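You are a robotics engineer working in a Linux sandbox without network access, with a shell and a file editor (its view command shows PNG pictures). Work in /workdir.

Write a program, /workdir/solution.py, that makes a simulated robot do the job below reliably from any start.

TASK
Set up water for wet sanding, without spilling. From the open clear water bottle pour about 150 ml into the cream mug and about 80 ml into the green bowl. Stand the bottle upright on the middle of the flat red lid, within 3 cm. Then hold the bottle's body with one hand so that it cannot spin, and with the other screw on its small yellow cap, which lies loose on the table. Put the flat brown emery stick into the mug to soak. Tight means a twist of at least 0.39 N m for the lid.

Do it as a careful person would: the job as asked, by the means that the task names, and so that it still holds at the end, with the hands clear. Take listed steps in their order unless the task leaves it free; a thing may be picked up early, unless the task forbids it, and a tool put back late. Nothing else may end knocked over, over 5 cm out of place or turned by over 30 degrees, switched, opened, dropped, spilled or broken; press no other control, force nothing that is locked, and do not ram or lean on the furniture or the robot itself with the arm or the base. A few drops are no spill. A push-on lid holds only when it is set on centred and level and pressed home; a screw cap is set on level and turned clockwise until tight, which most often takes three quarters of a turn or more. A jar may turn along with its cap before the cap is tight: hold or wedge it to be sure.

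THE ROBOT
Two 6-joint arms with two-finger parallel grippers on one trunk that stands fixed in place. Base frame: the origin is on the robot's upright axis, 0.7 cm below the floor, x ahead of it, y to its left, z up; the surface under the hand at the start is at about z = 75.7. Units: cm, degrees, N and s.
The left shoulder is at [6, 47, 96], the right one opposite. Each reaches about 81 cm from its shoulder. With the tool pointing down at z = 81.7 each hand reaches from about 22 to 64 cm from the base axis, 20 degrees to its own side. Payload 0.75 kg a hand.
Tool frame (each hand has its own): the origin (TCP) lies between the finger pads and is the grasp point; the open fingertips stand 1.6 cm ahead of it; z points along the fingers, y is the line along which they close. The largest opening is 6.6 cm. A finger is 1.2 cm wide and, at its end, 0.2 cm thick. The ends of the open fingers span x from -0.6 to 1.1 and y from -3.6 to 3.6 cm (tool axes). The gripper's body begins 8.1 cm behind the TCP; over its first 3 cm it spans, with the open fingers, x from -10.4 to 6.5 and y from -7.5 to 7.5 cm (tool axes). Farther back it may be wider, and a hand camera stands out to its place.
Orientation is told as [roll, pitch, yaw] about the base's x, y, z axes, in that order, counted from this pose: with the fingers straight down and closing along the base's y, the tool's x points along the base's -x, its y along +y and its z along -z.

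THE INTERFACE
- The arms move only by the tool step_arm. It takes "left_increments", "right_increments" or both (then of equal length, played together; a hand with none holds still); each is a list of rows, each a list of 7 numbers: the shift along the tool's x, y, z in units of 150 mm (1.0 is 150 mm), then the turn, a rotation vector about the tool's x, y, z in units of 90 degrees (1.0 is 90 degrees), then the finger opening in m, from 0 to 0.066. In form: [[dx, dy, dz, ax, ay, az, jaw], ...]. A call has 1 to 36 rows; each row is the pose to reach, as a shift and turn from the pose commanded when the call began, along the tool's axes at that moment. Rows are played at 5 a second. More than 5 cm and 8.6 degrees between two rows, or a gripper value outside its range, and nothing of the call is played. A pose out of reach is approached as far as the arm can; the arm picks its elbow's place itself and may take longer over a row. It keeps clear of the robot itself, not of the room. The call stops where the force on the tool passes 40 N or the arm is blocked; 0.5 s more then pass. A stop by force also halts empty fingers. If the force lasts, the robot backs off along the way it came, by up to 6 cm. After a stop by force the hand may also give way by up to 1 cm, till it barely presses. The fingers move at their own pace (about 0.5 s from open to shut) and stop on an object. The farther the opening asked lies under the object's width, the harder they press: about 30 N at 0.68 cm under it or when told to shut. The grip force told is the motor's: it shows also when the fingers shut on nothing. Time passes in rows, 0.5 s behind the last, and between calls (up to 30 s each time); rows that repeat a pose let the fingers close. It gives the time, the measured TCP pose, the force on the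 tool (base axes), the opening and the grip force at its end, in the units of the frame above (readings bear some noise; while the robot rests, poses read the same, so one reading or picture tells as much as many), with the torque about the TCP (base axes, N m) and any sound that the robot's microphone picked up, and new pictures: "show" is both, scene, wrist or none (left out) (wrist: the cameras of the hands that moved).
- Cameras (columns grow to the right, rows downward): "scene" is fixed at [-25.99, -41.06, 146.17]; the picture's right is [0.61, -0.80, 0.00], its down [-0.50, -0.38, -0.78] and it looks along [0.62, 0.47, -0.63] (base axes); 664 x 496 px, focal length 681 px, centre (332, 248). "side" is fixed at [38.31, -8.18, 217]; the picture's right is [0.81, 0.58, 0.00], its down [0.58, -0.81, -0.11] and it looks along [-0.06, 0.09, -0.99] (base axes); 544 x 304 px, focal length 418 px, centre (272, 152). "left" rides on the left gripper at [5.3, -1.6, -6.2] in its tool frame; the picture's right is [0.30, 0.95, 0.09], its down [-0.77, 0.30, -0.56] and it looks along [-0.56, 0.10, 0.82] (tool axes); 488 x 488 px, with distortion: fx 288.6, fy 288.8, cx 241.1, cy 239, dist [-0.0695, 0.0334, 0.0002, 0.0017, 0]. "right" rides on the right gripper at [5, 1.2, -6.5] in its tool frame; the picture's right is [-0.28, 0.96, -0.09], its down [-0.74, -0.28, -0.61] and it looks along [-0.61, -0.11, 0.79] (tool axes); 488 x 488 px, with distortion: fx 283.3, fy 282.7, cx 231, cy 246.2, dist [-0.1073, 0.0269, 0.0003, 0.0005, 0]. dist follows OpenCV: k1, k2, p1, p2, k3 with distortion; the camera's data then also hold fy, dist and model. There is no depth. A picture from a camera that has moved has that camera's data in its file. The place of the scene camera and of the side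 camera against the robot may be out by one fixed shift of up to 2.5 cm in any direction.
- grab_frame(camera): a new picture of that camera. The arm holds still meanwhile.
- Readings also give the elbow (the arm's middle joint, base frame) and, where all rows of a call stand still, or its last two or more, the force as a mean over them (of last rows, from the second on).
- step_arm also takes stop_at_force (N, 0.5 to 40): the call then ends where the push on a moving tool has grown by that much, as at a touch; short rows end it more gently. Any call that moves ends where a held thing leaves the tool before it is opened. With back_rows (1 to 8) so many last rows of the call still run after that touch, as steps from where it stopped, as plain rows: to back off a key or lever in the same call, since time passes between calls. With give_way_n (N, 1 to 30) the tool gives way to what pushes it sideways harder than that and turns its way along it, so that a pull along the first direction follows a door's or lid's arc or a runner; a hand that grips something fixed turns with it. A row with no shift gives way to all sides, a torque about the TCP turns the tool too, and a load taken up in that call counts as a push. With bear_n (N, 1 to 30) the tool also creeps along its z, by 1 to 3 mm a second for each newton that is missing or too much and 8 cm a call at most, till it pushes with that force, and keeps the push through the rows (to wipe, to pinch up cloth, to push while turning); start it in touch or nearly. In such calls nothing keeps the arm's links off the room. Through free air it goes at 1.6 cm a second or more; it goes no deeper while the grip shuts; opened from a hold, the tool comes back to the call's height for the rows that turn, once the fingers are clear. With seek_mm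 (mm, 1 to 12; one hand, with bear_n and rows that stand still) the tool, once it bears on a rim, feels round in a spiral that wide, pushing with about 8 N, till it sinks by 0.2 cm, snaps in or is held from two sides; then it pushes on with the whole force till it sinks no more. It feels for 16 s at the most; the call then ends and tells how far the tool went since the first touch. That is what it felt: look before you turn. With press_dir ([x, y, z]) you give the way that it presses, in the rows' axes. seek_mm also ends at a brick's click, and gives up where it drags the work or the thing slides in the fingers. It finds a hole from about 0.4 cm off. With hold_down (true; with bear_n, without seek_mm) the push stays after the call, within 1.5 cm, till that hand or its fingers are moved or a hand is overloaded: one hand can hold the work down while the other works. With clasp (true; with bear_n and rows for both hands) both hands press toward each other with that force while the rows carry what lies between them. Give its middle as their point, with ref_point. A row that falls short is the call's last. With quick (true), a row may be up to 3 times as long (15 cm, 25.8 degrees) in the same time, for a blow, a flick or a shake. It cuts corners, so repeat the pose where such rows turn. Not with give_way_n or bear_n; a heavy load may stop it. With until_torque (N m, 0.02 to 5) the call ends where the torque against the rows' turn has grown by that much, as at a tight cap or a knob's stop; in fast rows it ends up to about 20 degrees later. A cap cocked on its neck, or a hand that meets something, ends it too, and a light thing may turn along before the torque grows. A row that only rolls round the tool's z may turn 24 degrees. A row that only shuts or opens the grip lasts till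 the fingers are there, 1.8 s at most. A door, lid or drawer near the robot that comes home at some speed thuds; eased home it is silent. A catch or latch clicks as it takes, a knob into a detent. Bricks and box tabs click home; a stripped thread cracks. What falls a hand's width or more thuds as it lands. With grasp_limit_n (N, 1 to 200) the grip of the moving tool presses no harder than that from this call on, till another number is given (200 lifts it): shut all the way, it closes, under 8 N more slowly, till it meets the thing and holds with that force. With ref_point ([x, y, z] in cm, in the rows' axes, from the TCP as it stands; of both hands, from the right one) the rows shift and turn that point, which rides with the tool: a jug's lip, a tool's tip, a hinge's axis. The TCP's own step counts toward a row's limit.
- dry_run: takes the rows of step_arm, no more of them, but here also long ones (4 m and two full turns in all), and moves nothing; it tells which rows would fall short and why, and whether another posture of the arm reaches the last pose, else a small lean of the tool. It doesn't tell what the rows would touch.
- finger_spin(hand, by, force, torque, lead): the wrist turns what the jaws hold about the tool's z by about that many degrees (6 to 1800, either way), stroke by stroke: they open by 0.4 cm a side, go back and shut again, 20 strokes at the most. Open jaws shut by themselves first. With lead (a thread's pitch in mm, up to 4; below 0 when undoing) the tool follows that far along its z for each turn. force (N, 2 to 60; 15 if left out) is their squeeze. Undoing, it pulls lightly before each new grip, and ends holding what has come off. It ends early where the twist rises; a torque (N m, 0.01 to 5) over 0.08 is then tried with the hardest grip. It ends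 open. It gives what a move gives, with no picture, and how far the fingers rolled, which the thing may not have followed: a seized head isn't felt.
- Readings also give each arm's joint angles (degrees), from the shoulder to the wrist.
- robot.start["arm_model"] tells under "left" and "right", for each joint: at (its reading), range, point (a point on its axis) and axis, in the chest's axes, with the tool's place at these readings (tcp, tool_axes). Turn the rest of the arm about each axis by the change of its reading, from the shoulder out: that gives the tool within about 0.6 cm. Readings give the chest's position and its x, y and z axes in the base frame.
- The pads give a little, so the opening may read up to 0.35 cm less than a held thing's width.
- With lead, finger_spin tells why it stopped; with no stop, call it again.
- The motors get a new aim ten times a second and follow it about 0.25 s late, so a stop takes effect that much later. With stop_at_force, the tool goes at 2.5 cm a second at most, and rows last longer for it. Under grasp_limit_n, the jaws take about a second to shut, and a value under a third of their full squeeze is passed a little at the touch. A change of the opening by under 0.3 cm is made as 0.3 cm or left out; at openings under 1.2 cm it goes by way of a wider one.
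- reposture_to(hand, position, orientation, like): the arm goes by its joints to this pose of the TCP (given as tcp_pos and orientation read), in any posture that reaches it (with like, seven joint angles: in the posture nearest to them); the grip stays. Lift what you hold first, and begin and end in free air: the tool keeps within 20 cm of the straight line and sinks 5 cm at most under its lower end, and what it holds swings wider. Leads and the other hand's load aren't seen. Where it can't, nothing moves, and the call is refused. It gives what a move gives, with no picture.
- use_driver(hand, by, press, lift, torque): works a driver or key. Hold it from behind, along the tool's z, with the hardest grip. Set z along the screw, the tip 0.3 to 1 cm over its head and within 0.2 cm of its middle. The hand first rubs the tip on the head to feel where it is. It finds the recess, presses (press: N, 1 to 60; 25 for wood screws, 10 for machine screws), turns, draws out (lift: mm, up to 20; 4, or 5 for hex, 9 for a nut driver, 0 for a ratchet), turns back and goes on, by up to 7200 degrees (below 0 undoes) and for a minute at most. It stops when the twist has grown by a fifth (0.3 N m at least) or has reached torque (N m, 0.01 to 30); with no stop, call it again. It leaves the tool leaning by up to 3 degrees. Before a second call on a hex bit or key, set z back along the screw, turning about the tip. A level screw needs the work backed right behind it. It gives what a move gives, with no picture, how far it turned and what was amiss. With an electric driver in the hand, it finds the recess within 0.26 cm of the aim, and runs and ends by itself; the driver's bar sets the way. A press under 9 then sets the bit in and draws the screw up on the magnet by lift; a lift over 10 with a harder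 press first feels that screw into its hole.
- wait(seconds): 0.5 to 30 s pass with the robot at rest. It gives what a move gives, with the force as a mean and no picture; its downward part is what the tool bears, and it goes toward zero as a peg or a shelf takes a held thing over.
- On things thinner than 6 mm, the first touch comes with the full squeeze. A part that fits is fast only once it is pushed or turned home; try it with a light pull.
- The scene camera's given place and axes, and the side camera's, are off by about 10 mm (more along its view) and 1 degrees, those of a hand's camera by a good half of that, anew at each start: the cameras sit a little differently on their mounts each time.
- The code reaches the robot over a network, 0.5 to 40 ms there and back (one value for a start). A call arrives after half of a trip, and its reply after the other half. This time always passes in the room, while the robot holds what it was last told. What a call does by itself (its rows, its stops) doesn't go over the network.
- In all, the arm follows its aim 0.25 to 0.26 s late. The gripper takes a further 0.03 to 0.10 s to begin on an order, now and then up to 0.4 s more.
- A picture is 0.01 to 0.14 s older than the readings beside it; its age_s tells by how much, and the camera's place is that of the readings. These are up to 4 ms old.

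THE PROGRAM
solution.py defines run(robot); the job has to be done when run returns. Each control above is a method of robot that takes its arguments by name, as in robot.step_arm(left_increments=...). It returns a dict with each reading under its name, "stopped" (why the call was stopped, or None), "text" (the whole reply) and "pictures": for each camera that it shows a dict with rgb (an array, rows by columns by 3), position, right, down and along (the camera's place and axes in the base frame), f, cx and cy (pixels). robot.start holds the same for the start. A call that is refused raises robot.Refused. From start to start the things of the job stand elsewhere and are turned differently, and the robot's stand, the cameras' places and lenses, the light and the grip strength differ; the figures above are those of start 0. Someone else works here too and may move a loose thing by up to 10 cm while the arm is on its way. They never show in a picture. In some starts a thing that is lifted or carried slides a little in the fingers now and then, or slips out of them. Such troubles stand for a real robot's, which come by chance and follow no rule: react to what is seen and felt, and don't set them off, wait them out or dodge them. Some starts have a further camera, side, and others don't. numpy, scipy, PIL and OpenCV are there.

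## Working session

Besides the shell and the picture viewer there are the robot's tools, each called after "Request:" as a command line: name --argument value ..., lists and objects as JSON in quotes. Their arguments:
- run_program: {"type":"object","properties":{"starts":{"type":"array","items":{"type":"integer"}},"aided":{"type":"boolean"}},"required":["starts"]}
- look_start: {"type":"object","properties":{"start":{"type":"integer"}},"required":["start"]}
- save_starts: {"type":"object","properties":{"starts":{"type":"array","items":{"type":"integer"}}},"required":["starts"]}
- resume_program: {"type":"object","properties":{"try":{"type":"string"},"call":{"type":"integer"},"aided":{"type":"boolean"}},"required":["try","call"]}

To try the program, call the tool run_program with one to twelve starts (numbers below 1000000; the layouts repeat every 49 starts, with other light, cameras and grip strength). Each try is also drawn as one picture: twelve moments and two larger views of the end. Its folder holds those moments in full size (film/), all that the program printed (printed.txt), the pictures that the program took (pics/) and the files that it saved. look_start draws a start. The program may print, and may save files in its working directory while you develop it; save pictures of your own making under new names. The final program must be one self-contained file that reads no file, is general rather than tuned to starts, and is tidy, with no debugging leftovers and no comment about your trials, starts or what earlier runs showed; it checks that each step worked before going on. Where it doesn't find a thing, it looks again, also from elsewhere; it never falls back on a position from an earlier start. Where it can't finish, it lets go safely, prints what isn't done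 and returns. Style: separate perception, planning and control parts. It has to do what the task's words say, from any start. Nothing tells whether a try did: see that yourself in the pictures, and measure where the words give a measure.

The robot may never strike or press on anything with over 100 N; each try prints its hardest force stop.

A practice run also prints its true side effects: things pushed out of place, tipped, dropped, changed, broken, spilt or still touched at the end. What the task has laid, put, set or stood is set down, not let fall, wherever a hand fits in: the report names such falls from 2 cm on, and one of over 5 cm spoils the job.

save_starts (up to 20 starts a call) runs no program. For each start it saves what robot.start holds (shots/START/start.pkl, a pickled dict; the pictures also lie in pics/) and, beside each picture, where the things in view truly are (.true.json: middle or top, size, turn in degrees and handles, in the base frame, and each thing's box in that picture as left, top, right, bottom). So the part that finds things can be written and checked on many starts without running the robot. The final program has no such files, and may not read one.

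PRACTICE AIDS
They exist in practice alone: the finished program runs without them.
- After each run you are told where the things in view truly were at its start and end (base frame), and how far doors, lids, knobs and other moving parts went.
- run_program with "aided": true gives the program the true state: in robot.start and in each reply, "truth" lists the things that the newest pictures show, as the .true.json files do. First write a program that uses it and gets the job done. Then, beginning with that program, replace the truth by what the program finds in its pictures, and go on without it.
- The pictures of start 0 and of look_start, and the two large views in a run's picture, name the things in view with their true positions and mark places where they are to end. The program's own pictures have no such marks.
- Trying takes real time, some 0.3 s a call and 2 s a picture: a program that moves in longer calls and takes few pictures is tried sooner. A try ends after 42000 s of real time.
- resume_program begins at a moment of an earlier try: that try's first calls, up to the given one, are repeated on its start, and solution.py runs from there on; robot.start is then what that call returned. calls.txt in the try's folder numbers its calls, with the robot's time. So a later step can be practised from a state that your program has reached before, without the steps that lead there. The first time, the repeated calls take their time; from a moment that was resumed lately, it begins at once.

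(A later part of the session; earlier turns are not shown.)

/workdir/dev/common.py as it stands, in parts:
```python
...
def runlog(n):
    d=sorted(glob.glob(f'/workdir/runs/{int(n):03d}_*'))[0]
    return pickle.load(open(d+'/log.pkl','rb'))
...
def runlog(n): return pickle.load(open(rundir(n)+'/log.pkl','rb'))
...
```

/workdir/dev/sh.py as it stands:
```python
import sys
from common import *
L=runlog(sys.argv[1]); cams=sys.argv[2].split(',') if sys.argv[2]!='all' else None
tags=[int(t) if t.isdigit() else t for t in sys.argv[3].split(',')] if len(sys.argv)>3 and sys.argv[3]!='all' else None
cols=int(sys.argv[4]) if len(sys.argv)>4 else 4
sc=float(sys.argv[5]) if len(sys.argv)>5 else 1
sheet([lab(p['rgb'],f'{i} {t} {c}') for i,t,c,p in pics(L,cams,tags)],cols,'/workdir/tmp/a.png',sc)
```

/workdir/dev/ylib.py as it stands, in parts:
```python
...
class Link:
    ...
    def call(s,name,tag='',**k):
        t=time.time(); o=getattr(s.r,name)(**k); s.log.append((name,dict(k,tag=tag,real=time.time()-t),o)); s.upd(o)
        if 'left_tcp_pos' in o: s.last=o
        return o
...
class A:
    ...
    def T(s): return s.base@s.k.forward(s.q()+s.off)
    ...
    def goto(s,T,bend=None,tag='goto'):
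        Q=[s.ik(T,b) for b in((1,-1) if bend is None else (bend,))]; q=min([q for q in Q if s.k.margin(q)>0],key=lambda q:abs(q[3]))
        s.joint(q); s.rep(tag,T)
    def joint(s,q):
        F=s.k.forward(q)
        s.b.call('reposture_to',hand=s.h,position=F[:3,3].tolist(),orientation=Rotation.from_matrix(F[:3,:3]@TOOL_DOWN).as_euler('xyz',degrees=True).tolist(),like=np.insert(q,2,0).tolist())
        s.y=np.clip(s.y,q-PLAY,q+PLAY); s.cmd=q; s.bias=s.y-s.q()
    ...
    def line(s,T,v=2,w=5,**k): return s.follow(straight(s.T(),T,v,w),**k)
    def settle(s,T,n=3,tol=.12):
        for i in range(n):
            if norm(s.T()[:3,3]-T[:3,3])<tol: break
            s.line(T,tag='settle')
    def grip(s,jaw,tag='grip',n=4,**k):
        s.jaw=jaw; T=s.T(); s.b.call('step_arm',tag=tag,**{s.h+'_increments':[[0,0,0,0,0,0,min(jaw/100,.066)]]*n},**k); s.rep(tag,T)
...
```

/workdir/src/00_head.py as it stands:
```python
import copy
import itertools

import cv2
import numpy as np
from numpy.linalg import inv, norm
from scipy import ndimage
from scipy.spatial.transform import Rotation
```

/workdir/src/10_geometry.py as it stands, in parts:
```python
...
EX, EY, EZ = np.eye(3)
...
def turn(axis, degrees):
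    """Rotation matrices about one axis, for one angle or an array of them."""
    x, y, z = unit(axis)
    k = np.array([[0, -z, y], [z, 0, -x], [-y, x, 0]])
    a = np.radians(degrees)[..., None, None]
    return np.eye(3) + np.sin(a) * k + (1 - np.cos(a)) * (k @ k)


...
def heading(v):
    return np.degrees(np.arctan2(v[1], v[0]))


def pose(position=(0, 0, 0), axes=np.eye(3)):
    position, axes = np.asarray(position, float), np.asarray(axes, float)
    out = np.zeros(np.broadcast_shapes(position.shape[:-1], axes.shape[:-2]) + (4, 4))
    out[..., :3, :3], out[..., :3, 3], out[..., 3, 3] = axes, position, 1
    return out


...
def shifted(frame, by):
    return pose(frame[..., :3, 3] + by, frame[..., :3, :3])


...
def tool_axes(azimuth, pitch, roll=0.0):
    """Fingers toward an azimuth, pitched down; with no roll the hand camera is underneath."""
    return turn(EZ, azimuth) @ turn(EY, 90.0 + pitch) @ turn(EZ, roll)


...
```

Request:
resume_program --try "009_start0" --call 50 --aided true

```text
start 0: the program ran to its end; ended at 100 s after 20 calls; force stops 2, the hardest at 40 N; side effects: water bottle tipped; water bottle is still touched; picture: runs/010_start0/film.png
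truly, at the start (base frame, cm): water bottle middle [39.0, -1.1, 86.4], turned -104.0 degrees; mug middle [36.8, 25.7, 80.5], turned 101.0 degrees; bowl middle [43.7, -20.9, 78.0], turned 14.0 degrees; lid middle [25.9, -11.2, 77.6], turned 84.0 degrees; emery stick middle [28.9, -26.6, 76.2], turned -163.0 degrees; lid middle [28.0, 0.2, 76.4], turned 97.0 degrees; springless cord lock middle [51.7, 16.2, 76.3], turned 58.0 degrees; cord lock button middle [52.3, 17.1, 76.3], slid to -0.0 (shut 0.0, open 0.4); cord lock button middle [53.1, 12.4, 76.3], slid to -0.0 (shut 0.0, open 0.4); blocked cord lock middle [53.8, 11.5, 76.3], turned -144.0 degrees; cord lock button middle [54.2, 9.5, 76.3], slid to -0.0 (shut 0.0, open 0.4); cord lock middle [53.2, 2.7, 76.3], turned 34.0 degrees; blocked cord lock middle [54.1, 6.0, 76.3], turned 143.0 degrees; cord lock button middle [54.8, 6.9, 76.3], slid to -0.0 (shut 0.0, open 0.4); cord lock middle [55.1, 8.8, 76.3], turned -129.0 degrees; cord lock button middle [56.8, 4.9, 76.3], slid to -0.0 (shut 0.0, open 0.4)
truly, at the end (base frame, cm): water bottle middle [40.0, 10.6, 82.3], turned -132.0 degrees; mug middle [37.8, 24.8, 80.5], turned 113.0 degrees; bowl middle [43.7, -20.9, 78.0], turned 14.0 degrees; lid middle [25.9, -11.2, 77.6], turned 84.0 degrees; emery stick middle [28.9, -26.6, 76.2], turned -163.0 degrees; blocked cord lock middle [53.8, 11.5, 76.3], turned -144.0 degrees; blocked cord lock middle [54.1, 6.0, 76.3], turned 143.0 degrees; cord lock button middle [52.3, 2.1, 76.3], slid to -0.0 (shut 0.0, open 0.4); cord lock middle [55.1, 8.8, 76.3], turned -129.0 degrees; cord lock middle [53.2, 2.7, 76.3], turned 34.0 degrees; lid middle [28.0, 0.2, 76.4], turned 97.0 degrees; cord lock button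 middle [57.3, 12.9, 76.3], slid to -0.0 (shut 0.0, open 0.4); cord lock button middle [56.8, 4.9, 76.3], slid to -0.0 (shut 0.0, open 0.4); cord lock middle [57.9, 13.9, 76.3], turned -29.0 degrees; cord lock middle [57.9, 4.8, 76.3], turned -94.0 degrees; cord lock middle [59.6, 11.4, 76.3], turned 79.0 degrees
truly, parts that move: cord lock button slides from 0 (shut) to 4 (open) mm: -0 at the start, -0 to -0 on the way, -0 at the end
0.3] q=[  74.   71.   50.   83.  -64. -132.] b=[ -0.2  21.  -24.3 -15.6  -9.5   9.9] F=[1.2, 1.9, 1.0] jaw=5.68 14.6 
{'name': 'water bottle', 'centre': [40.3, 11.4, 82.8], 'size': [6.4, 6.4, 21.3], 'yaw': -132.0, 'tilt': 71, 'foot_top_z': [75.5, 90.1]}
[18] t=99.9  r err=[-0.3  -0.95 -1.1 ] [-18.4  36.8   1.1] q=[  74.   69.   54.   83.  -63. -128.] b=[ -1.9  48.6 -64.  -28.5 -16.6  12.4] F=[13.9, 24.7, 4.4] jaw=5.68 14.3 
{'name': 'water bottle', 'centre': [40.0, 10.6, 82.3], 'size': [6.4, 6.4, 21.3], 'yaw': -132.0, 'tilt': 68, 'foot_top_z': [74.6, 90.1]}
0 start None 68.3 0
1 step_arm back 69.6 91.7
Traceback (most recent call last):
  File "solution.py", line 216, in run
    try: main(b,A(b,'left'),A(b,'right'))
         ~~~~^^^^^^^^^^^^^^^^^^^^^^^^^^^^
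  File "solution.py", line 246, in main
    for i,(n,k,r) in enumerate(b.log): print(i,n,k.get('tag'),r['clock'],round(k.get('real',0),1))
                                                              ~^^^^^^^^^
KeyError: 'clock'
```

```bash
cd /workdir; ls runs; cut -c1-220 runs/010*/printed.txt
```

```text
004_start0
005_start0
006_start0
007_start0
007_start4
007_start7
008_start0
009_start0
010_start0
[1] t=69.6 back r err=[-2.24  4.95 -3.93] [-31.4 -10.9   0.3] q=[  73.   67.   39.  108.  -61. -165.] b=[0. 0. 0. 0. 0. 0.] F=[-5.5, -23.1, -0.9] jaw=5.7 14.7 stopped in row 4 (right hand): the force on the tool passed i
[4] t=74.1 upright r err=[  2.04  17.23 -14.65] [-69.6 -33.2  -9.5] q=[  73.   66.   45.  107.  -59. -160.] b=[0. 0. 0. 0. 0. 0.] F=[-6.9, -26.2, 2.4] jaw=5.68 14.8 stopped in row 3 (right hand): the force on the tool pa
[7] t=88.4 goto l err=[-0.4   0.14 -0.33] [ 2.8 -1.4 -3.8] q=[ 33. -17. 148.   6.  11. 171.] b=[-0.3 -0.8 -0.5  1.2  0.2  3.4] F=[-2.6, 11.6, 2.9] jaw=6.6 0.1 
min() iterable argument is empty
min() iterable argument is empty
it found no way there; nothing moved
[9] t=90.6 goto l err=[-0.46  0.03 -0.37] [ 0.5  0.7 -0.1] q=[  5.   5. 132.  65.  51.  61.] b=[-0.2 -1.  -0.4  0.4  0.2 -0.2] F=[-12.3, -0.4, 2.5] jaw=6.6 0.1 
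[12] t=95.9 goto l err=[ 0.12 -0.11 -0.07] [ 0.3 -0.  -0.1] q=[ 25.  27. 158. -30. -77.  -1.] b=[-0.1 -0.9  0.1 -0.1 -0.5  0.1] F=[5.4, -4.5, 7.7] jaw=6.6 0.1 
[14] t=98.0  r err=[ 0.01 -0.09 -0.27] [-2.3  5.4  0.1] q=[  74.   70.   49.   83.  -64. -133.] b=[ 0.2  2.8 -2.2 -3.4 -2.   2.5] F=[2.2, 4.0, 1.2] jaw=5.68 15.2 
{'name': 'water bottle', 'centre': [40.4, 11.5, 83.1], 'size': [6.4, 6.4, 21.3], 'yaw': -132.0, 'tilt': 71, 'foot_top_z': [75.8, 90.4]}
[16] t=98.8  r err=[-0.02 -0.16 -0.57] [-12.9  22.4   0.3] q=[  74.   71.   50.   83.  -64. -132.] b=[ -0.2  21.  -24.3 -15.6  -9.5   9.9] F=[1.2, 1.9, 1.0] jaw=5.68 14.6 
{'name': 'water bottle', 'centre': [40.3, 11.4, 82.8], 'size': [6.4, 6.4, 21.3], 'yaw': -132.0, 'tilt': 71, 'foot_top_z': [75.5, 90.1]}
[18] t=99.9  r err=[-0.3  -0.95 -1.1 ] [-18.4  36.8   1.1] q=[  74.   69.   54.   83.  -63. -128.] b=[ -1.9  48.6 -64.  -28.5 -16.6  12.4] F=[13.9, 24.7, 4.4] jaw=5.68 14.3 
{'name': 'water bottle', 'centre': [40.0, 10.6, 82.3], 'size': [6.4, 6.4, 21.3], 'yaw': -132.0, 'tilt': 68, 'foot_top_z': [74.6, 90.1]}
0 start None 68.3 0
1 step_arm back 69.6 91.7
Traceback (most recent call last):
  File "solution.py", line 216, in run
    try: main(b,A(b,'left'),A(b,'right'))
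         ~~~~^^^^^^^^^^^^^^^^^^^^^^^^^^^^
  File "solution.py", line 246, in main
    for i,(n,k,r) in enumerate(b.log): print(i,n,k.get('tag'),r['clock'],round(k.get('real',0),1))
                                                              ~^^^^^^^^^
KeyError: 'clock'

                                                                                                                                                                                                                            
```

```bash
cd /workdir/dev; python3 -c "
from common import *
L=runlog(10)
for i,(n,k,o) in enumerate(L): print(i,n,k.get('tag'),o.get('clock'),round(k.get('real',0),1),o.get('right_tcp_pos'),o.get('right_wrist_force'),o.get('right_torque'),(o.get('stopped') or '')[:150])
print(L[14][2]['text'][:600])
"; python3 sh.py 10 left all 3 1.3; ls -la --time-style=full-iso ../runs/010_start0/pics ../runs/009_start0/pics | grep png | awk '{print $7,$9}' | cut -c1-8,19- | tr '\n' ' '
```

```text
0 start None 68.3 0 [41.19, 11.88, 87.24] [3.8, 9.5, -8.4] [0.26, 0.16, 0.39] 
1 step_arm back 69.6 91.7 [40.91, 11.96, 86.3] [-5.5, -23.1, -0.9] [0.23, -0.06, 0.38] stopped in row 4 (right hand): the force on the tool passed its limit at 40 N (the readings are from after the stop); the commanded pose is now the me
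2 grab_frame t45 None 2.2 None None None 
3 wait  73.1 197.0 [40.91, 11.96, 86.29] [-4.0, -11.1, -1.0] [0.18, -0.04, 0.33] 
4 step_arm upright 74.1 64.1 [40.77, 10.83, 83.21] [-6.9, -26.2, 2.4] [0.19, 0.04, 0.43] stopped in row 3 (right hand): the force on the tool passed its limit at 40 N (the readings are from after the stop); the commanded pose is now the me
5 wait  79.6 132.9 [40.76, 10.83, 83.21] [-6.4, -26.8, 1.7] [0.21, 0.0, 0.43] 
6 wait  85.1 7.9 [40.76, 10.83, 83.21] [-6.5, -25.9, 2.7] [0.27, 0.02, 0.44] 
7 reposture_to  88.4 5.7 [40.76, 10.83, 83.21] [-7.7, -26.5, 2.4] [0.19, 0.05, 0.42] 
8 grab_frame m-35,50 None 1.5 None None None 
9 reposture_to  90.6 3.4 [40.76, 10.83, 83.21] [-6.8, -26.9, 1.4] [0.24, -0.02, 0.4] 
10 grab_frame m-80,45 None 2.2 None None None 
11 reposture_to  92.6 3.0 [40.76, 10.83, 83.21] [-6.8, -26.2, 1.9] [0.21, 0.02, 0.42] 
12 reposture_to  95.9 76.2 [40.76, 10.83, 83.21] [-7.3, -26.2, 2.1] [0.22, 0.01, 0.41] 
13 grab_frame b0 None 2.2 None None None 
14 step_arm  98.0 87.7 [40.76, 10.82, 83.05] [2.2, 4.0, 1.2] [0.11, 0.44, 0.31] 
15 grab_frame b25 None 2.2 None None None 
16 step_arm  98.8 33.3 [40.73, 10.75, 82.78] [1.2, 1.9, 1.0] [0.11, 0.38, 0.32] 
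17 grab_frame b45 None 2.3 None None None 
18 step_arm  99.9 57.0 [40.4, 10.0, 82.29] [13.9, 24.7, 4.4] [0.3, 1.21, -0.24] 
19 grab_frame b60 None 1.8 None None None 
clock: 98.0
left_tcp_pos: [31.84, 24.36, 84.26]
left_orientation: [-3.2, -72.9, -52.3]
left_wrist_force: [5.2, -5.4, 8.3]
left_torque: [0.26, 0.25, 0.11]
left_opening: 6.6
left_finger_force: 0.1
left_joint angles: [24.6, 26.9, 0.0, 157.6, -30.4, -76.8, -1.4]
left_elbow: [23.2, 39.09, 120.0]
right_tcp_pos: [40.76, 10.82, 83.05]
right_orientation: [-82.4, -17.3, 98.3]
right_wrist_force: [2.2, 4.0, 1.2]
right_torque: [0.11, 0.44, 0.31]
right_opening: 5.68
right_finger_force: 15.2
right_joint angles: [74.3, 70.4, 0.0, 49.3, 83.1, -63.7, -133.0]
right_elbow: [14.2, -17.91, 100.37]
right hand out of
00:00:00 000_left.png 00:00:00 000_right.png 00:00:00 000_scene.png 00:00:00 000_side.png 00:00:00 006_right.png 00:00:00 007_right.png 00:00:00 012_right.png 00:00:00 013_right.png 00:00:00 015_right.png 00:00:00 016_right.png 00:00:00 017_right.png 00:00:00 021_right.png 00:00:00 021_scene.png 00:00:00 023_left.png 00:00:00 024_right.png 00:00:00 025_left.png 00:00:00 026_right.png 00:00:00 028_left.png 00:00:00 029_right.png 00:00:00 030_left.png 00:00:00 031_right.png 00:00:00 032_left.png 00:00:00 033_right.png 00:00:00 035_left.png 00:00:00 036_right.png 00:00:00 037_left.png 00:00:00 038_right.png 00:00:00 039_left.png 00:00:00 040_right.png 00:00:00 042_left.png 00:00:00 043_right.png 00:00:00 044_left.png 00:00:00 045_right.png 00:00:00 046_left.png 00:00:00 047_right.png 00:00:00 049_left.png 00:00:00 050_right.png 00:00:00 051_left.png 00:00:00 052_right.png 00:00:00 053_left.png 00:00:00 056_left.png 00:00:00 058_left.png 00:00:00 061_left.png 00:00:00 062_scene.png 00:00:00 063_side.png 00:00:00 064_right.png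 00:00:00 064_scene.png 00:00:00 065_left.png 00:00:00 064_left.png 00:00:00 066_right.png 00:00:00 073_left.png 00:00:00 077_left.png 00:00:00 081_left.png 00:00:00 083_left.png 00:00:00 085_left.png 00:00:00 087_left.png 
```

View /workdir/tmp/a.png

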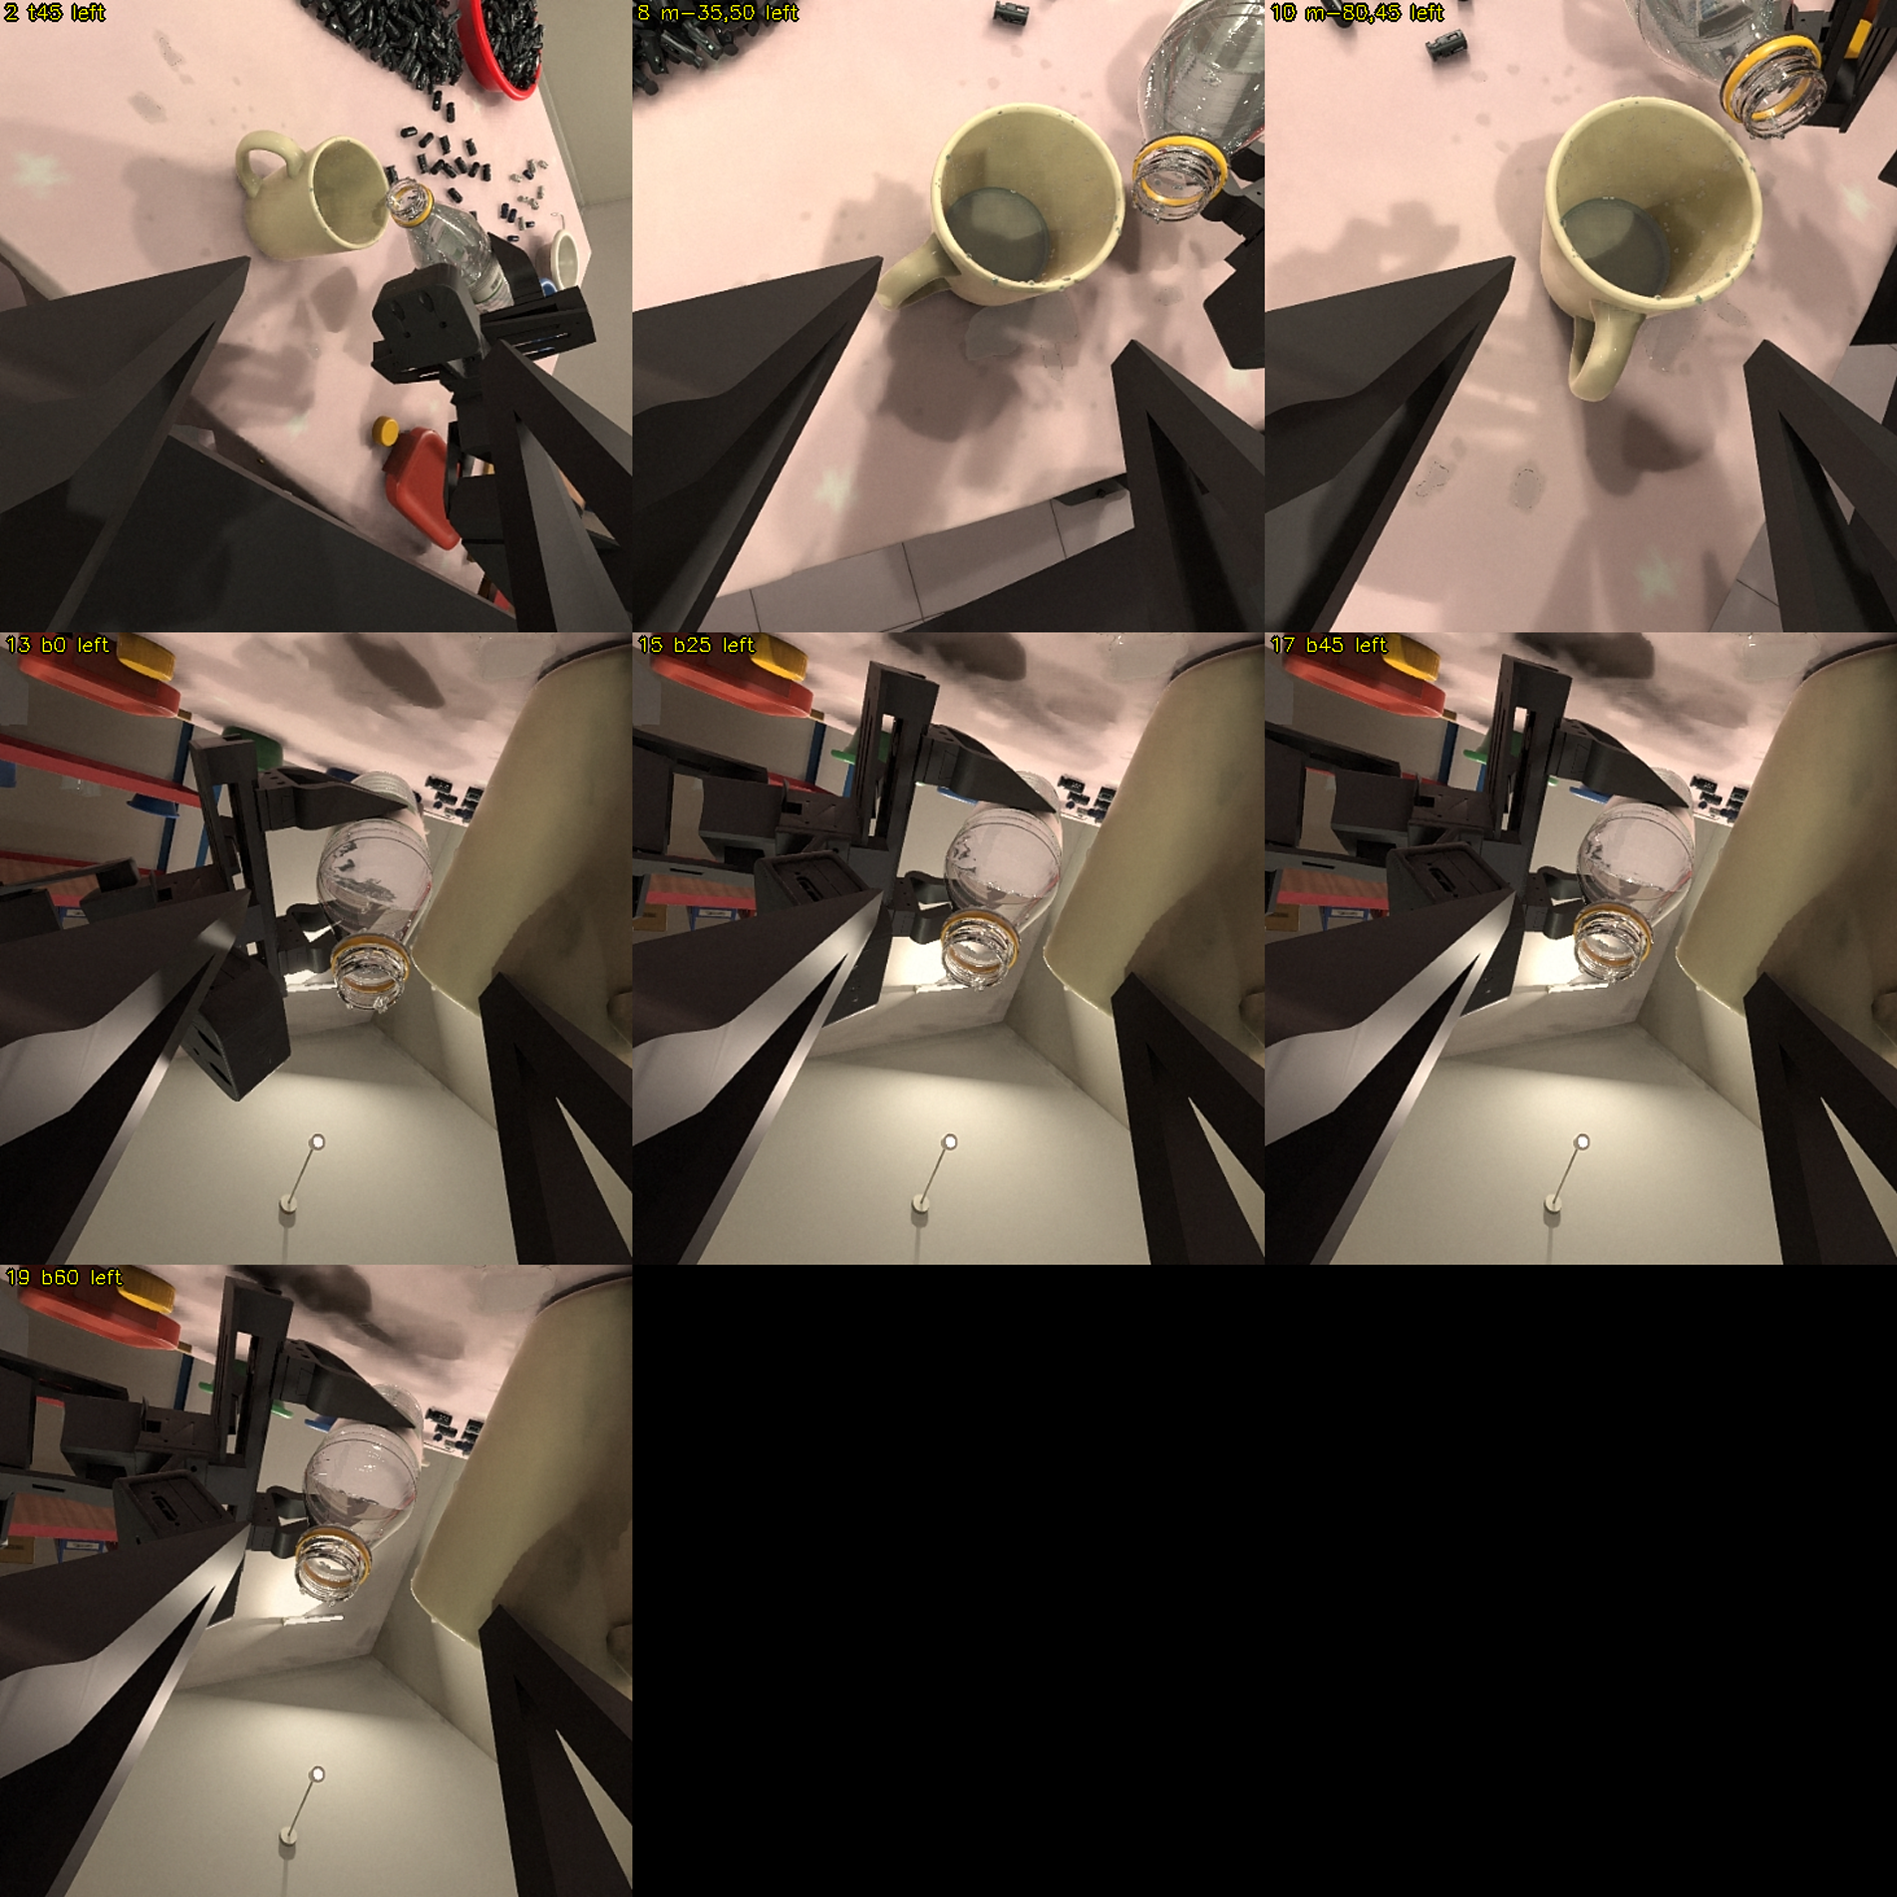

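```bash
cd /workdir/dev; cat > e7.py <<'E'
def main(b,o,l):
    t0=time.time()
    if abs(b.last['left_tcp_pos'][0]-26.74)<.02 and abs(b.last['right_tcp_pos'][0]-27.15)<.02 and abs(b.last['pictures']['left']['f']-288.6)<.2:
        z0=75.7; B=np.array([39,-1.1,z0])
        az=heading(B-l.k.shoulder); R=tool_axes(az,15)
        o.line(shifted(o.T(),[0,12,8])); l.line(shifted(l.T(),[0,0,5]))
        o.joint(np.array([0,-10,90,0,90,0.]))
        G=pose(B+[0,0,10],R); f=turn(EZ,az)@EX
        l.goto(shifted(G,-f*9+[0,0,10]),-1)
        l.line(shifted(G,-f*7+[0,0,7]),tag='pre')
        l.line(shifted(G,[0,0,7]),v=1,tag='in'); l.settle(shifted(G,[0,0,7]))
        l.line(G,v=.5,tag='down')
        l.grip(5.35)
        l.line(shifted(G,[0,0,10]),v=1,tag='lift')
        b.call('wait',seconds=.5)
        l.line(shifted(G,[0,-10,12]),v=1.5,tag='carry')
        T0=l.T()
        for th in (15,30,45,55,62):
            l.line(pose(T0[:3,3],turn(f,-th)@T0[:3,:3]),w=5,tag=f't{th}')
            if b.log[-1][1]['real']>15: break
        b.call('wait',seconds=.5)
        for i,(n,k,r) in enumerate(b.log): print(i,n,k.get('tag'),r.get('clock'),round(k.get('real',0),1))
    else:
        for i in range(5): b.call('wait',seconds=5)
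    print('TIME',round(t0%10000),round(time.time()%10000))
E
cat ../src/00_head.py ../src/10_geometry.py ylib.py e7.py > ../solution.py
```

```text
(no output)
```

Request:
run_program --starts '[0,49,98,147,196,245]' --aided true

```text
start 0: the program ran to its end; ended at 34 s after 20 calls; force stops 0; side effects: water bottle tipped; water bottle is still touched; picture: runs/011_start0/film.png
truly, at the start (base frame, cm): water bottle middle [39.0, -1.1, 86.4], turned -104.0 degrees; mug middle [36.8, 25.7, 80.5], turned 101.0 degrees; bowl middle [43.7, -20.9, 78.0], turned 14.0 degrees; lid middle [25.9, -11.2, 77.6], turned 84.0 degrees; emery stick middle [28.9, -26.6, 76.2], turned -163.0 degrees; lid middle [28.0, 0.2, 76.4], turned 97.0 degrees; springless cord lock middle [51.7, 16.2, 76.3], turned 58.0 degrees; cord lock button middle [52.3, 17.1, 76.3], slid to -0.0 (shut 0.0, open 0.4); cord lock button middle [53.1, 12.4, 76.3], slid to -0.0 (shut 0.0, open 0.4); blocked cord lock middle [53.8, 11.5, 76.3], turned -144.0 degrees; cord lock button middle [54.2, 9.5, 76.3], slid to -0.0 (shut 0.0, open 0.4); cord lock middle [53.2, 2.7, 76.3], turned 34.0 degrees; blocked cord lock middle [54.1, 6.0, 76.3], turned 143.0 degrees; cord lock button middle [54.8, 6.9, 76.3], slid to -0.0 (shut 0.0, open 0.4); cord lock middle [55.1, 8.8, 76.3], turned -129.0 degrees; cord lock button middle [56.8, 4.9, 76.3], slid to -0.0 (shut 0.0, open 0.4)
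truly, at the end (base frame, cm): water bottle middle [38.5, -10.7, 98.7], turned -115.0 degrees; mug middle [36.8, 25.7, 80.5], turned 101.0 degrees; bowl middle [43.7, -20.9, 78.0], turned 14.0 degrees; lid middle [25.9, -11.2, 77.6], turned 84.0 degrees; emery stick middle [28.9, -26.6, 76.2], turned -163.0 degrees; lid middle [28.0, 0.2, 76.4], turned 97.0 degrees; cord lock middle [53.2, 2.7, 76.3], turned 34.0 degrees; bowl middle [59.6, -20.5, 78.0], turned 84.0 degrees; blocked cord lock middle [54.1, 6.0, 76.3], turned 143.0 degrees; cord lock button middle [54.8, 6.9, 76.3], slid to -0.0 (shut 0.0, open 0.4); cord lock button middle [56.8, 4.9, 76.3], slid to -0.0 (shut 0.0, open 0.4); cord lock middle [57.9, 4.8, 76.3], turned -94.0 degrees; cord lock middle [61.0, 1.3, 76.3], turned -47.0 degrees; cord lock middle [55.1, 8.8, 76.3], turned -129.0 degrees; cord lock button middle [54.2, 9.5, 76.3], slid to -0.0 (shut 0.0, open 0.4); blocked cord lock middle [53.8, 11.5, 76.3], turned -144.0 degrees
truly, parts that move: cord lock button slides from 0 (shut) to 4 (open) mm: -0 at the start, -0 to -0 on the way, -0 at the end
w=5.68 15.2 
[17] t=31.0 t45 r err=[ 0.08 -0.07 -0.04] [ 0.3 -0.  -0.2] q=[ 51.   8. 133.  11. -43. -51.] b=[ 0.2 -1.5 -0.4 -0.  -0.7 -0.3] F=[2.8, 0.4, 4.9] jaw=5.7 15.1 
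[18] t=32.3 t55 r err=[-0.03  0.01  0.03] [0.1 0.  0.1] q=[ 52.   9. 133.  14. -46. -63.] b=[ 0.2 -1.5 -0.5  0.  -0.7 -0.4] F=[2.5, 1.4, 4.3] jaw=5.7 14.9 
[19] t=33.5 t62 r err=[-0.06  0.03  0.03] [0.1 0.1 0. ] q=[ 53.  10. 134.  15. -49. -70.] b=[ 0.1 -1.4 -0.5 -0.  -0.8 -0.4] F=[2.3, -0.2, 5.3] jaw=5.7 15.6 
0 start None 0.0 0
1 step_arm  2.4 1.8
2 step_arm  3.7 1.1
3 reposture_to  5.3 1.3
4 reposture_to  9.0 3.0
5 step_arm pre 10.1 0.8
6 step_arm in 12.4 1.8
7 step_arm settle 13.3 0.9
8 step_arm settle 14.2 0.7
9 step_arm settle 15.2 0.7
10 step_arm down 18.9 2.9
11 step_arm grip 20.4 1.8
12 step_arm lift 23.1 3.1
13 wait  24.1 1.1
14 step_arm carry 26.4 3.0
15 step_arm t15 28.0 1.8
16 step_arm t30 29.5 1.8
17 step_arm t45 31.0 2.0
18 step_arm t55 32.3 1.6
19 step_arm t62 33.5 1.3
20 wait  34.5 1.1
TIME 230 264

start 49: the program ran to its end; ended at 28 s after 5 calls; force stops 0; side effects: none; picture: runs/011_start49/film.png
truly, at the start (base frame, cm): water bottle middle [39.0, -1.1, 86.4], turned -104.0 degrees; mug middle [36.8, 25.7, 80.5], turned 101.0 degrees; bowl middle [43.7, -20.9, 78.0], turned 14.0 degrees; lid middle [25.9, -11.2, 77.6], turned 84.0 degrees; emery stick middle [28.9, -26.6, 76.2], turned -163.0 degrees; lid middle [28.0, 0.2, 76.4], turned 97.0 degrees; springless cord lock middle [51.7, 16.2, 76.3], turned 58.0 degrees; cord lock button middle [52.3, 2.1, 76.3], slid to -0.0 (shut 0.0, open 0.4); cord lock button middle [53.1, 12.4, 76.3], slid to -0.0 (shut 0.0, open 0.4); cord lock middle [53.2, 2.7, 76.3], turned 34.0 degrees; cord lock button middle [52.3, 17.1, 76.3], slid to -0.0 (shut 0.0, open 0.4); blocked cord lock middle [53.8, 11.5, 76.3], turned -144.0 degrees; blocked cord lock middle [54.1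, 6.0, 76.3], turned 143.0 degrees; cord lock button middle [54.2, 9.5, 76.3], slid to -0.0 (shut 0.0, open 0.4); cord lock button middle [54.8, 6.9, 76.3], slid to -0.0 (shut 0.0, open 0.4); cord lock middle [55.1, 8.8, 76.3], turned -129.0 degrees
truly, at the end (base frame, cm): water bottle middle [39.0, -1.1, 86.4], turned -104.0 degrees; mug middle [36.8, 25.7, 80.5], turned 101.0 degrees; bowl middle [43.7, -20.9, 78.0], turned 14.0 degrees; lid middle [25.9, -11.2, 77.6], turned 84.0 degrees; emery stick middle [28.9, -26.6, 76.2], turned -163.0 degrees; lid middle [28.0, 0.2, 76.4], turned 97.0 degrees; springless cord lock middle [51.7, 16.2, 76.3], turned 58.0 degrees; cord lock button middle [52.3, 2.1, 76.3], slid to -0.0 (shut 0.0, open 0.4); cord lock button middle [53.1, 12.4, 76.3], slid to -0.0 (shut 0.0, open 0.4); cord lock middle [53.2, 2.7, 76.3], turned 34.0 degrees; cord lock button middle [52.3, 17.1, 76.3], slid to -0.0 (shut 0.0, open 0.4); blocked cord lock middle [53.8, 11.5, 76.3], turned -144.0 degrees; blocked cord lock middle [54.1, 6.0, 76.3], turned 143.0 degrees; cord lock button middle [54.2, 9.5, 76.3], slid to -0.0 (shut 0.0, open 0.4); cord lock button middle [54.8, 6.9, 76.3], slid to -0.0 (shut 0.0, open 0.4); cord lock middle [55.1, 8.8, 76.3], turned -129.0 degrees
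truly, parts that move: cord lock button slides from 0 (shut) to 4 (open) mm: -0 at the start, -0 to -0 on the way, -0 at the end
TIME 250 269

start 98: the program ran to its end; ended at 28 s after 5 calls; force stops 0; side effects: none; picture: runs/011_start98/film.png
truly, at the start (base frame, cm): water bottle middle [39.0, -1.1, 86.4], turned -104.0 degrees; mug middle [36.8, 25.7, 80.5], turned 101.0 degrees; bowl middle [43.7, -20.9, 78.0], turned 14.0 degrees; lid middle [25.9, -11.2, 77.6], turned 84.0 degrees; emery stick middle [28.9, -26.6, 76.2], turned -163.0 degrees; lid middle [28.0, 0.2, 76.4], turned 97.0 degrees; cord lock button middle [52.3, 2.1, 76.3], slid to -0.0 (shut 0.0, open 0.4); springless cord lock middle [51.7, 16.2, 76.3], turned 58.0 degrees; cord lock button middle [53.1, 12.4, 76.3], slid to -0.0 (shut 0.0, open 0.4); cord lock middle [53.2, 2.7, 76.3], turned 34.0 degrees; bowl middle [59.6, -20.5, 78.0], turned 84.0 degrees; blocked cord lock middle [53.8, 11.5, 76.3], turned -144.0 degrees; blocked cord lock middle [54.1, 6.0, 76.3], turned 143.0 degrees; cord lock button middle [54.2, 9.5, 76.3], slid to -0.0 (shut 0.0, open 0.4); cord lock middle [55.1, 8.8, 76.3], turned -129.0 degrees; cord lock button middle [56.8, 4.9, 76.3], slid to -0.0 (shut 0.0, open 0.4)
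truly, at the end (base frame, cm): water bottle middle [39.0, -1.1, 86.4], turned -104.0 degrees; mug middle [36.8, 25.7, 80.5], turned 101.0 degrees; bowl middle [43.7, -20.9, 78.0], turned 14.0 degrees; lid middle [25.9, -11.2, 77.6], turned 84.0 degrees; emery stick middle [28.9, -26.6, 76.2], turned -163.0 degrees; lid middle [28.0, 0.2, 76.4], turned 97.0 degrees; cord lock button middle [52.3, 2.1, 76.3], slid to -0.0 (shut 0.0, open 0.4); springless cord lock middle [51.7, 16.2, 76.3], turned 58.0 degrees; cord lock button middle [53.1, 12.4, 76.3], slid to -0.0 (shut 0.0, open 0.4); cord lock middle [53.2, 2.7, 76.3], turned 34.0 degrees; bowl middle [59.6, -20.5, 78.0], turned 84.0 degrees; blocked cord lock middle [53.8, 11.5, 76.3], turned -144.0 degrees; blocked cord lock middle [54.1, 6.0, 76.3], turned 143.0 degrees; cord lock button middle [54.2, 9.5, 76.3], slid to -0.0 (shut 0.0, open 0.4); cord lock middle [55.1, 8.8, 76.3], turned -129.0 degrees; cord lock button middle [56.8, 4.9, 76.3], slid to -0.0 (shut 0.0, open 0.4)
truly, parts that move: cord lock button slides from 0 (shut) to 4 (open) mm: -0 at the start, -0 to -0 on the way, -0 at the end
TIME 249 268

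start 147: the program ran to its end; ended at 28 s after 5 calls; force stops 0; side effects: none; picture: runs/011_start147/film.png
truly, at the start (base frame, cm): water bottle middle [39.0, -1.1, 86.4], turned -104.0 degrees; mug middle [36.8, 25.7, 80.5], turned 101.0 degrees; bowl middle [43.7, -20.9, 78.0], turned 14.0 degrees; lid middle [25.9, -11.2, 77.6], turned 84.0 degrees; emery stick middle [28.9, -26.6, 76.2], turned -163.0 degrees; lid middle [28.0, 0.2, 76.4], turned 97.0 degrees; springless cord lock middle [51.7, 16.2, 76.3], turned 58.0 degrees; cord lock button middle [52.3, 2.1, 76.3], slid to -0.0 (shut 0.0, open 0.4); cord lock button middle [53.1, 12.4, 76.3], slid to -0.0 (shut 0.0, open 0.4); cord lock button middle [52.3, 17.1, 76.3], slid to -0.0 (shut 0.0, open 0.4); blocked cord lock middle [53.8, 11.5, 76.3], turned -144.0 degrees; cord lock middle [53.2, 2.7, 76.3], turned 34.0 degrees; cord lock button middle [54.2, 9.5, 76.3], slid to -0.0 (shut 0.0, open 0.4); blocked cord lock middle [54.1, 6.0, 76.3], turned 143.0 degrees; cord lock button middle [54.8, 6.9, 76.3], slid to -0.0 (shut 0.0, open 0.4); cord lock middle [55.1, 8.8, 76.3], turned -129.0 degrees
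truly, at the end (base frame, cm): water bottle middle [39.0, -1.1, 86.4], turned -104.0 degrees; mug middle [36.8, 25.7, 80.5], turned 101.0 degrees; bowl middle [43.7, -20.9, 78.0], turned 14.0 degrees; lid middle [25.9, -11.2, 77.6], turned 84.0 degrees; emery stick middle [28.9, -26.6, 76.2], turned -163.0 degrees; lid middle [28.0, 0.2, 76.4], turned 97.0 degrees; springless cord lock middle [51.7, 16.2, 76.3], turned 58.0 degrees; cord lock button middle [52.3, 2.1, 76.3], slid to -0.0 (shut 0.0, open 0.4); cord lock button middle [53.1, 12.4, 76.3], slid to -0.0 (shut 0.0, open 0.4); cord lock button middle [52.3, 17.1, 76.3], slid to -0.0 (shut 0.0, open 0.4); blocked cord lock middle [53.8, 11.5, 76.3], turned -144.0 degrees; cord lock middle [53.2, 2.7, 76.3], turned 34.0 degrees; cord lock button middle [54.2, 9.5, 76.3], slid to -0.0 (shut 0.0, open 0.4); blocked cord lock middle [54.1, 6.0, 76.3], turned 143.0 degrees; cord lock button middle [54.8, 6.9, 76.3], slid to -0.0 (shut 0.0, open 0.4); cord lock middle [55.1, 8.8, 76.3], turned -129.0 degrees
truly, parts that move: cord lock button slides from 0 (shut) to 4 (open) mm: -0 at the start, -0 to -0 on the way, -0 at the end
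TIME 232 252

start 196: the program ran to its end; ended at 28 s after 5 calls; force stops 0; side effects: none; picture: runs/011_start196/film.png
truly, at the start (base frame, cm): water bottle middle [39.0, -1.1, 86.4], turned -104.0 degrees; mug middle [36.8, 25.7, 80.5], turned 101.0 degrees; bowl middle [43.7, -20.9, 78.0], turned 14.0 degrees; lid middle [25.9, -11.3, 77.6], turned 84.0 degrees; emery stick middle [28.9, -26.6, 76.2], turned -163.0 degrees; lid middle [28.0, 0.2, 76.4], turned 97.0 degrees; springless cord lock middle [51.7, 16.2, 76.3], turned 58.0 degrees; cord lock button middle [53.1, 12.4, 76.3], slid to -0.0 (shut 0.0, open 0.4); bowl middle [59.6, -20.5, 78.0], turned 84.0 degrees; blocked cord lock middle [53.8, 11.5, 76.3], turned -144.0 degrees; cord lock button middle [54.2, 9.5, 76.3], slid to -0.0 (shut 0.0, open 0.4); blocked cord lock middle [54.1, 6.0, 76.3], turned 143.0 degrees; cord lock middle [53.2, 2.7, 76.3], turned 34.0 degrees; cord lock middle [55.1, 8.8, 76.3], turned -129.0 degrees; cord lock button middle [57.3, 12.9, 76.3], slid to -0.0 (shut 0.0, open 0.4); cord lock button middle [56.8, 4.9, 76.3], slid to -0.0 (shut 0.0, open 0.4)
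truly, at the end (base frame, cm): water bottle middle [39.0, -1.1, 86.4], turned -104.0 degrees; mug middle [36.8, 25.7, 80.5], turned 101.0 degrees; bowl middle [43.7, -20.9, 78.0], turned 14.0 degrees; lid middle [25.9, -11.3, 77.6], turned 84.0 degrees; emery stick middle [28.9, -26.6, 76.2], turned -163.0 degrees; lid middle [28.0, 0.2, 76.4], turned 97.0 degrees; springless cord lock middle [51.7, 16.2, 76.3], turned 58.0 degrees; cord lock button middle [53.1, 12.4, 76.3], slid to -0.0 (shut 0.0, open 0.4); bowl middle [59.6, -20.5, 78.0], turned 84.0 degrees; blocked cord lock middle [53.8, 11.5, 76.3], turned -144.0 degrees; cord lock button middle [54.2, 9.5, 76.3], slid to -0.0 (shut 0.0, open 0.4); blocked cord lock middle [54.1, 6.0, 76.3], turned 143.0 degrees; cord lock middle [53.2, 2.7, 76.3], turned 34.0 degrees; cord lock middle [55.1, 8.8, 76.3], turned -129.0 degrees; cord lock button middle [57.3, 12.9, 76.3], slid to -0.0 (shut 0.0, open 0.4); cord lock button middle [56.8, 4.9, 76.3], slid to -0.0 (shut 0.0, open 0.4)
truly, parts that move: cord lock button slides from 0 (shut) to 4 (open) mm: -0 at the start, -0 to -0 on the way, -0 at the end
TIME 231 251

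start 245: the program ran to its end; ended at 28 s after 5 calls; force stops 0; side effects: none; picture: runs/011_start245/film.png
truly, at the start (base frame, cm): water bottle middle [39.0, -1.1, 86.4], turned -104.0 degrees; mug middle [36.8, 25.7, 80.5], turned 101.0 degrees; bowl middle [43.7, -20.9, 78.0], turned 14.0 degrees; lid middle [25.9, -11.2, 77.6], turned 84.0 degrees; emery stick middle [28.9, -26.6, 76.2], turned -163.0 degrees; lid middle [28.0, 0.2, 76.4], turned 97.0 degrees; springless cord lock middle [51.7, 16.2, 76.3], turned 58.0 degrees; cord lock button middle [52.3, 2.1, 76.3], slid to -0.0 (shut 0.0, open 0.4); blocked cord lock middle [53.8, 11.5, 76.3], turned -144.0 degrees; cord lock middle [53.2, 2.7, 76.3], turned 34.0 degrees; cord lock button middle [54.2, 9.5, 76.3], slid to -0.0 (shut 0.0, open 0.4); blocked cord lock middle [54.1, 6.0, 76.3], turned 143.0 degrees; cord lock middle [55.1, 8.8, 76.3], turned -129.0 degrees; cord lock button middle [56.8, 4.9, 76.3], slid to -0.0 (shut 0.0, open 0.4); cord lock middle [57.9, 13.9, 76.3], turned -29.0 degrees; cord lock middle [57.9, 4.8, 76.3], turned -94.0 degrees
truly, at the end (base frame, cm): water bottle middle [39.0, -1.1, 86.4], turned -104.0 degrees; mug middle [36.8, 25.7, 80.5], turned 101.0 degrees; bowl middle [43.7, -20.9, 78.0], turned 14.0 degrees; lid middle [25.9, -11.2, 77.6], turned 84.0 degrees; emery stick middle [28.9, -26.6, 76.2], turned -163.0 degrees; lid middle [28.0, 0.2, 76.4], turned 97.0 degrees; springless cord lock middle [51.7, 16.2, 76.3], turned 58.0 degrees; cord lock button middle [52.3, 2.1, 76.3], slid to -0.0 (shut 0.0, open 0.4); blocked cord lock middle [53.8, 11.5, 76.3], turned -144.0 degrees; cord lock middle [53.2, 2.7, 76.3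], turned 34.0 degrees; cord lock button middle [54.2, 9.5, 76.3], slid to -0.0 (shut 0.0, open 0.4); blocked cord lock middle [54.1, 6.0, 76.3], turned 143.0 degrees; cord lock middle [55.1, 8.8, 76.3], turned -129.0 degrees; cord lock button middle [56.8, 4.9, 76.3], slid to -0.0 (shut 0.0, open 0.4); cord lock middle [57.9, 13.9, 76.3], turned -29.0 degrees; cord lock middle [57.9, 4.8, 76.3], turned -94.0 degrees
truly, parts that move: cord lock button slides from 0 (shut) to 4 (open) mm: -0 at the start, -0 to -0 on the way, -0 at the end
TIME 233 251
```

```bash
cd /workdir; grep TIME runs/011*/printed.txt; grep -v '^\[' runs/011_start0/printed.txt | cut -c1-100
```

```text
runs/011_start0/printed.txt:TIME 230 264
runs/011_start147/printed.txt:TIME 232 252
runs/011_start196/printed.txt:TIME 231 251
runs/011_start245/printed.txt:TIME 233 251
runs/011_start49/printed.txt:TIME 250 269
runs/011_start98/printed.txt:TIME 249 268
0 start None 0.0 0
1 step_arm  2.4 1.8
2 step_arm  3.7 1.1
3 reposture_to  5.3 1.3
4 reposture_to  9.0 3.0
5 step_arm pre 10.1 0.8
6 step_arm in 12.4 1.8
7 step_arm settle 13.3 0.9
8 step_arm settle 14.2 0.7
9 step_arm settle 15.2 0.7
10 step_arm down 18.9 2.9
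11 step_arm grip 20.4 1.8
12 step_arm lift 23.1 3.1
13 wait  24.1 1.1
14 step_arm carry 26.4 3.0
15 step_arm t15 28.0 1.8
16 step_arm t30 29.5 1.8
17 step_arm t45 31.0 2.0
18 step_arm t55 32.3 1.6
19 step_arm t62 33.5 1.3
20 wait  34.5 1.1
TIME 230 264
                                                                                                    
```

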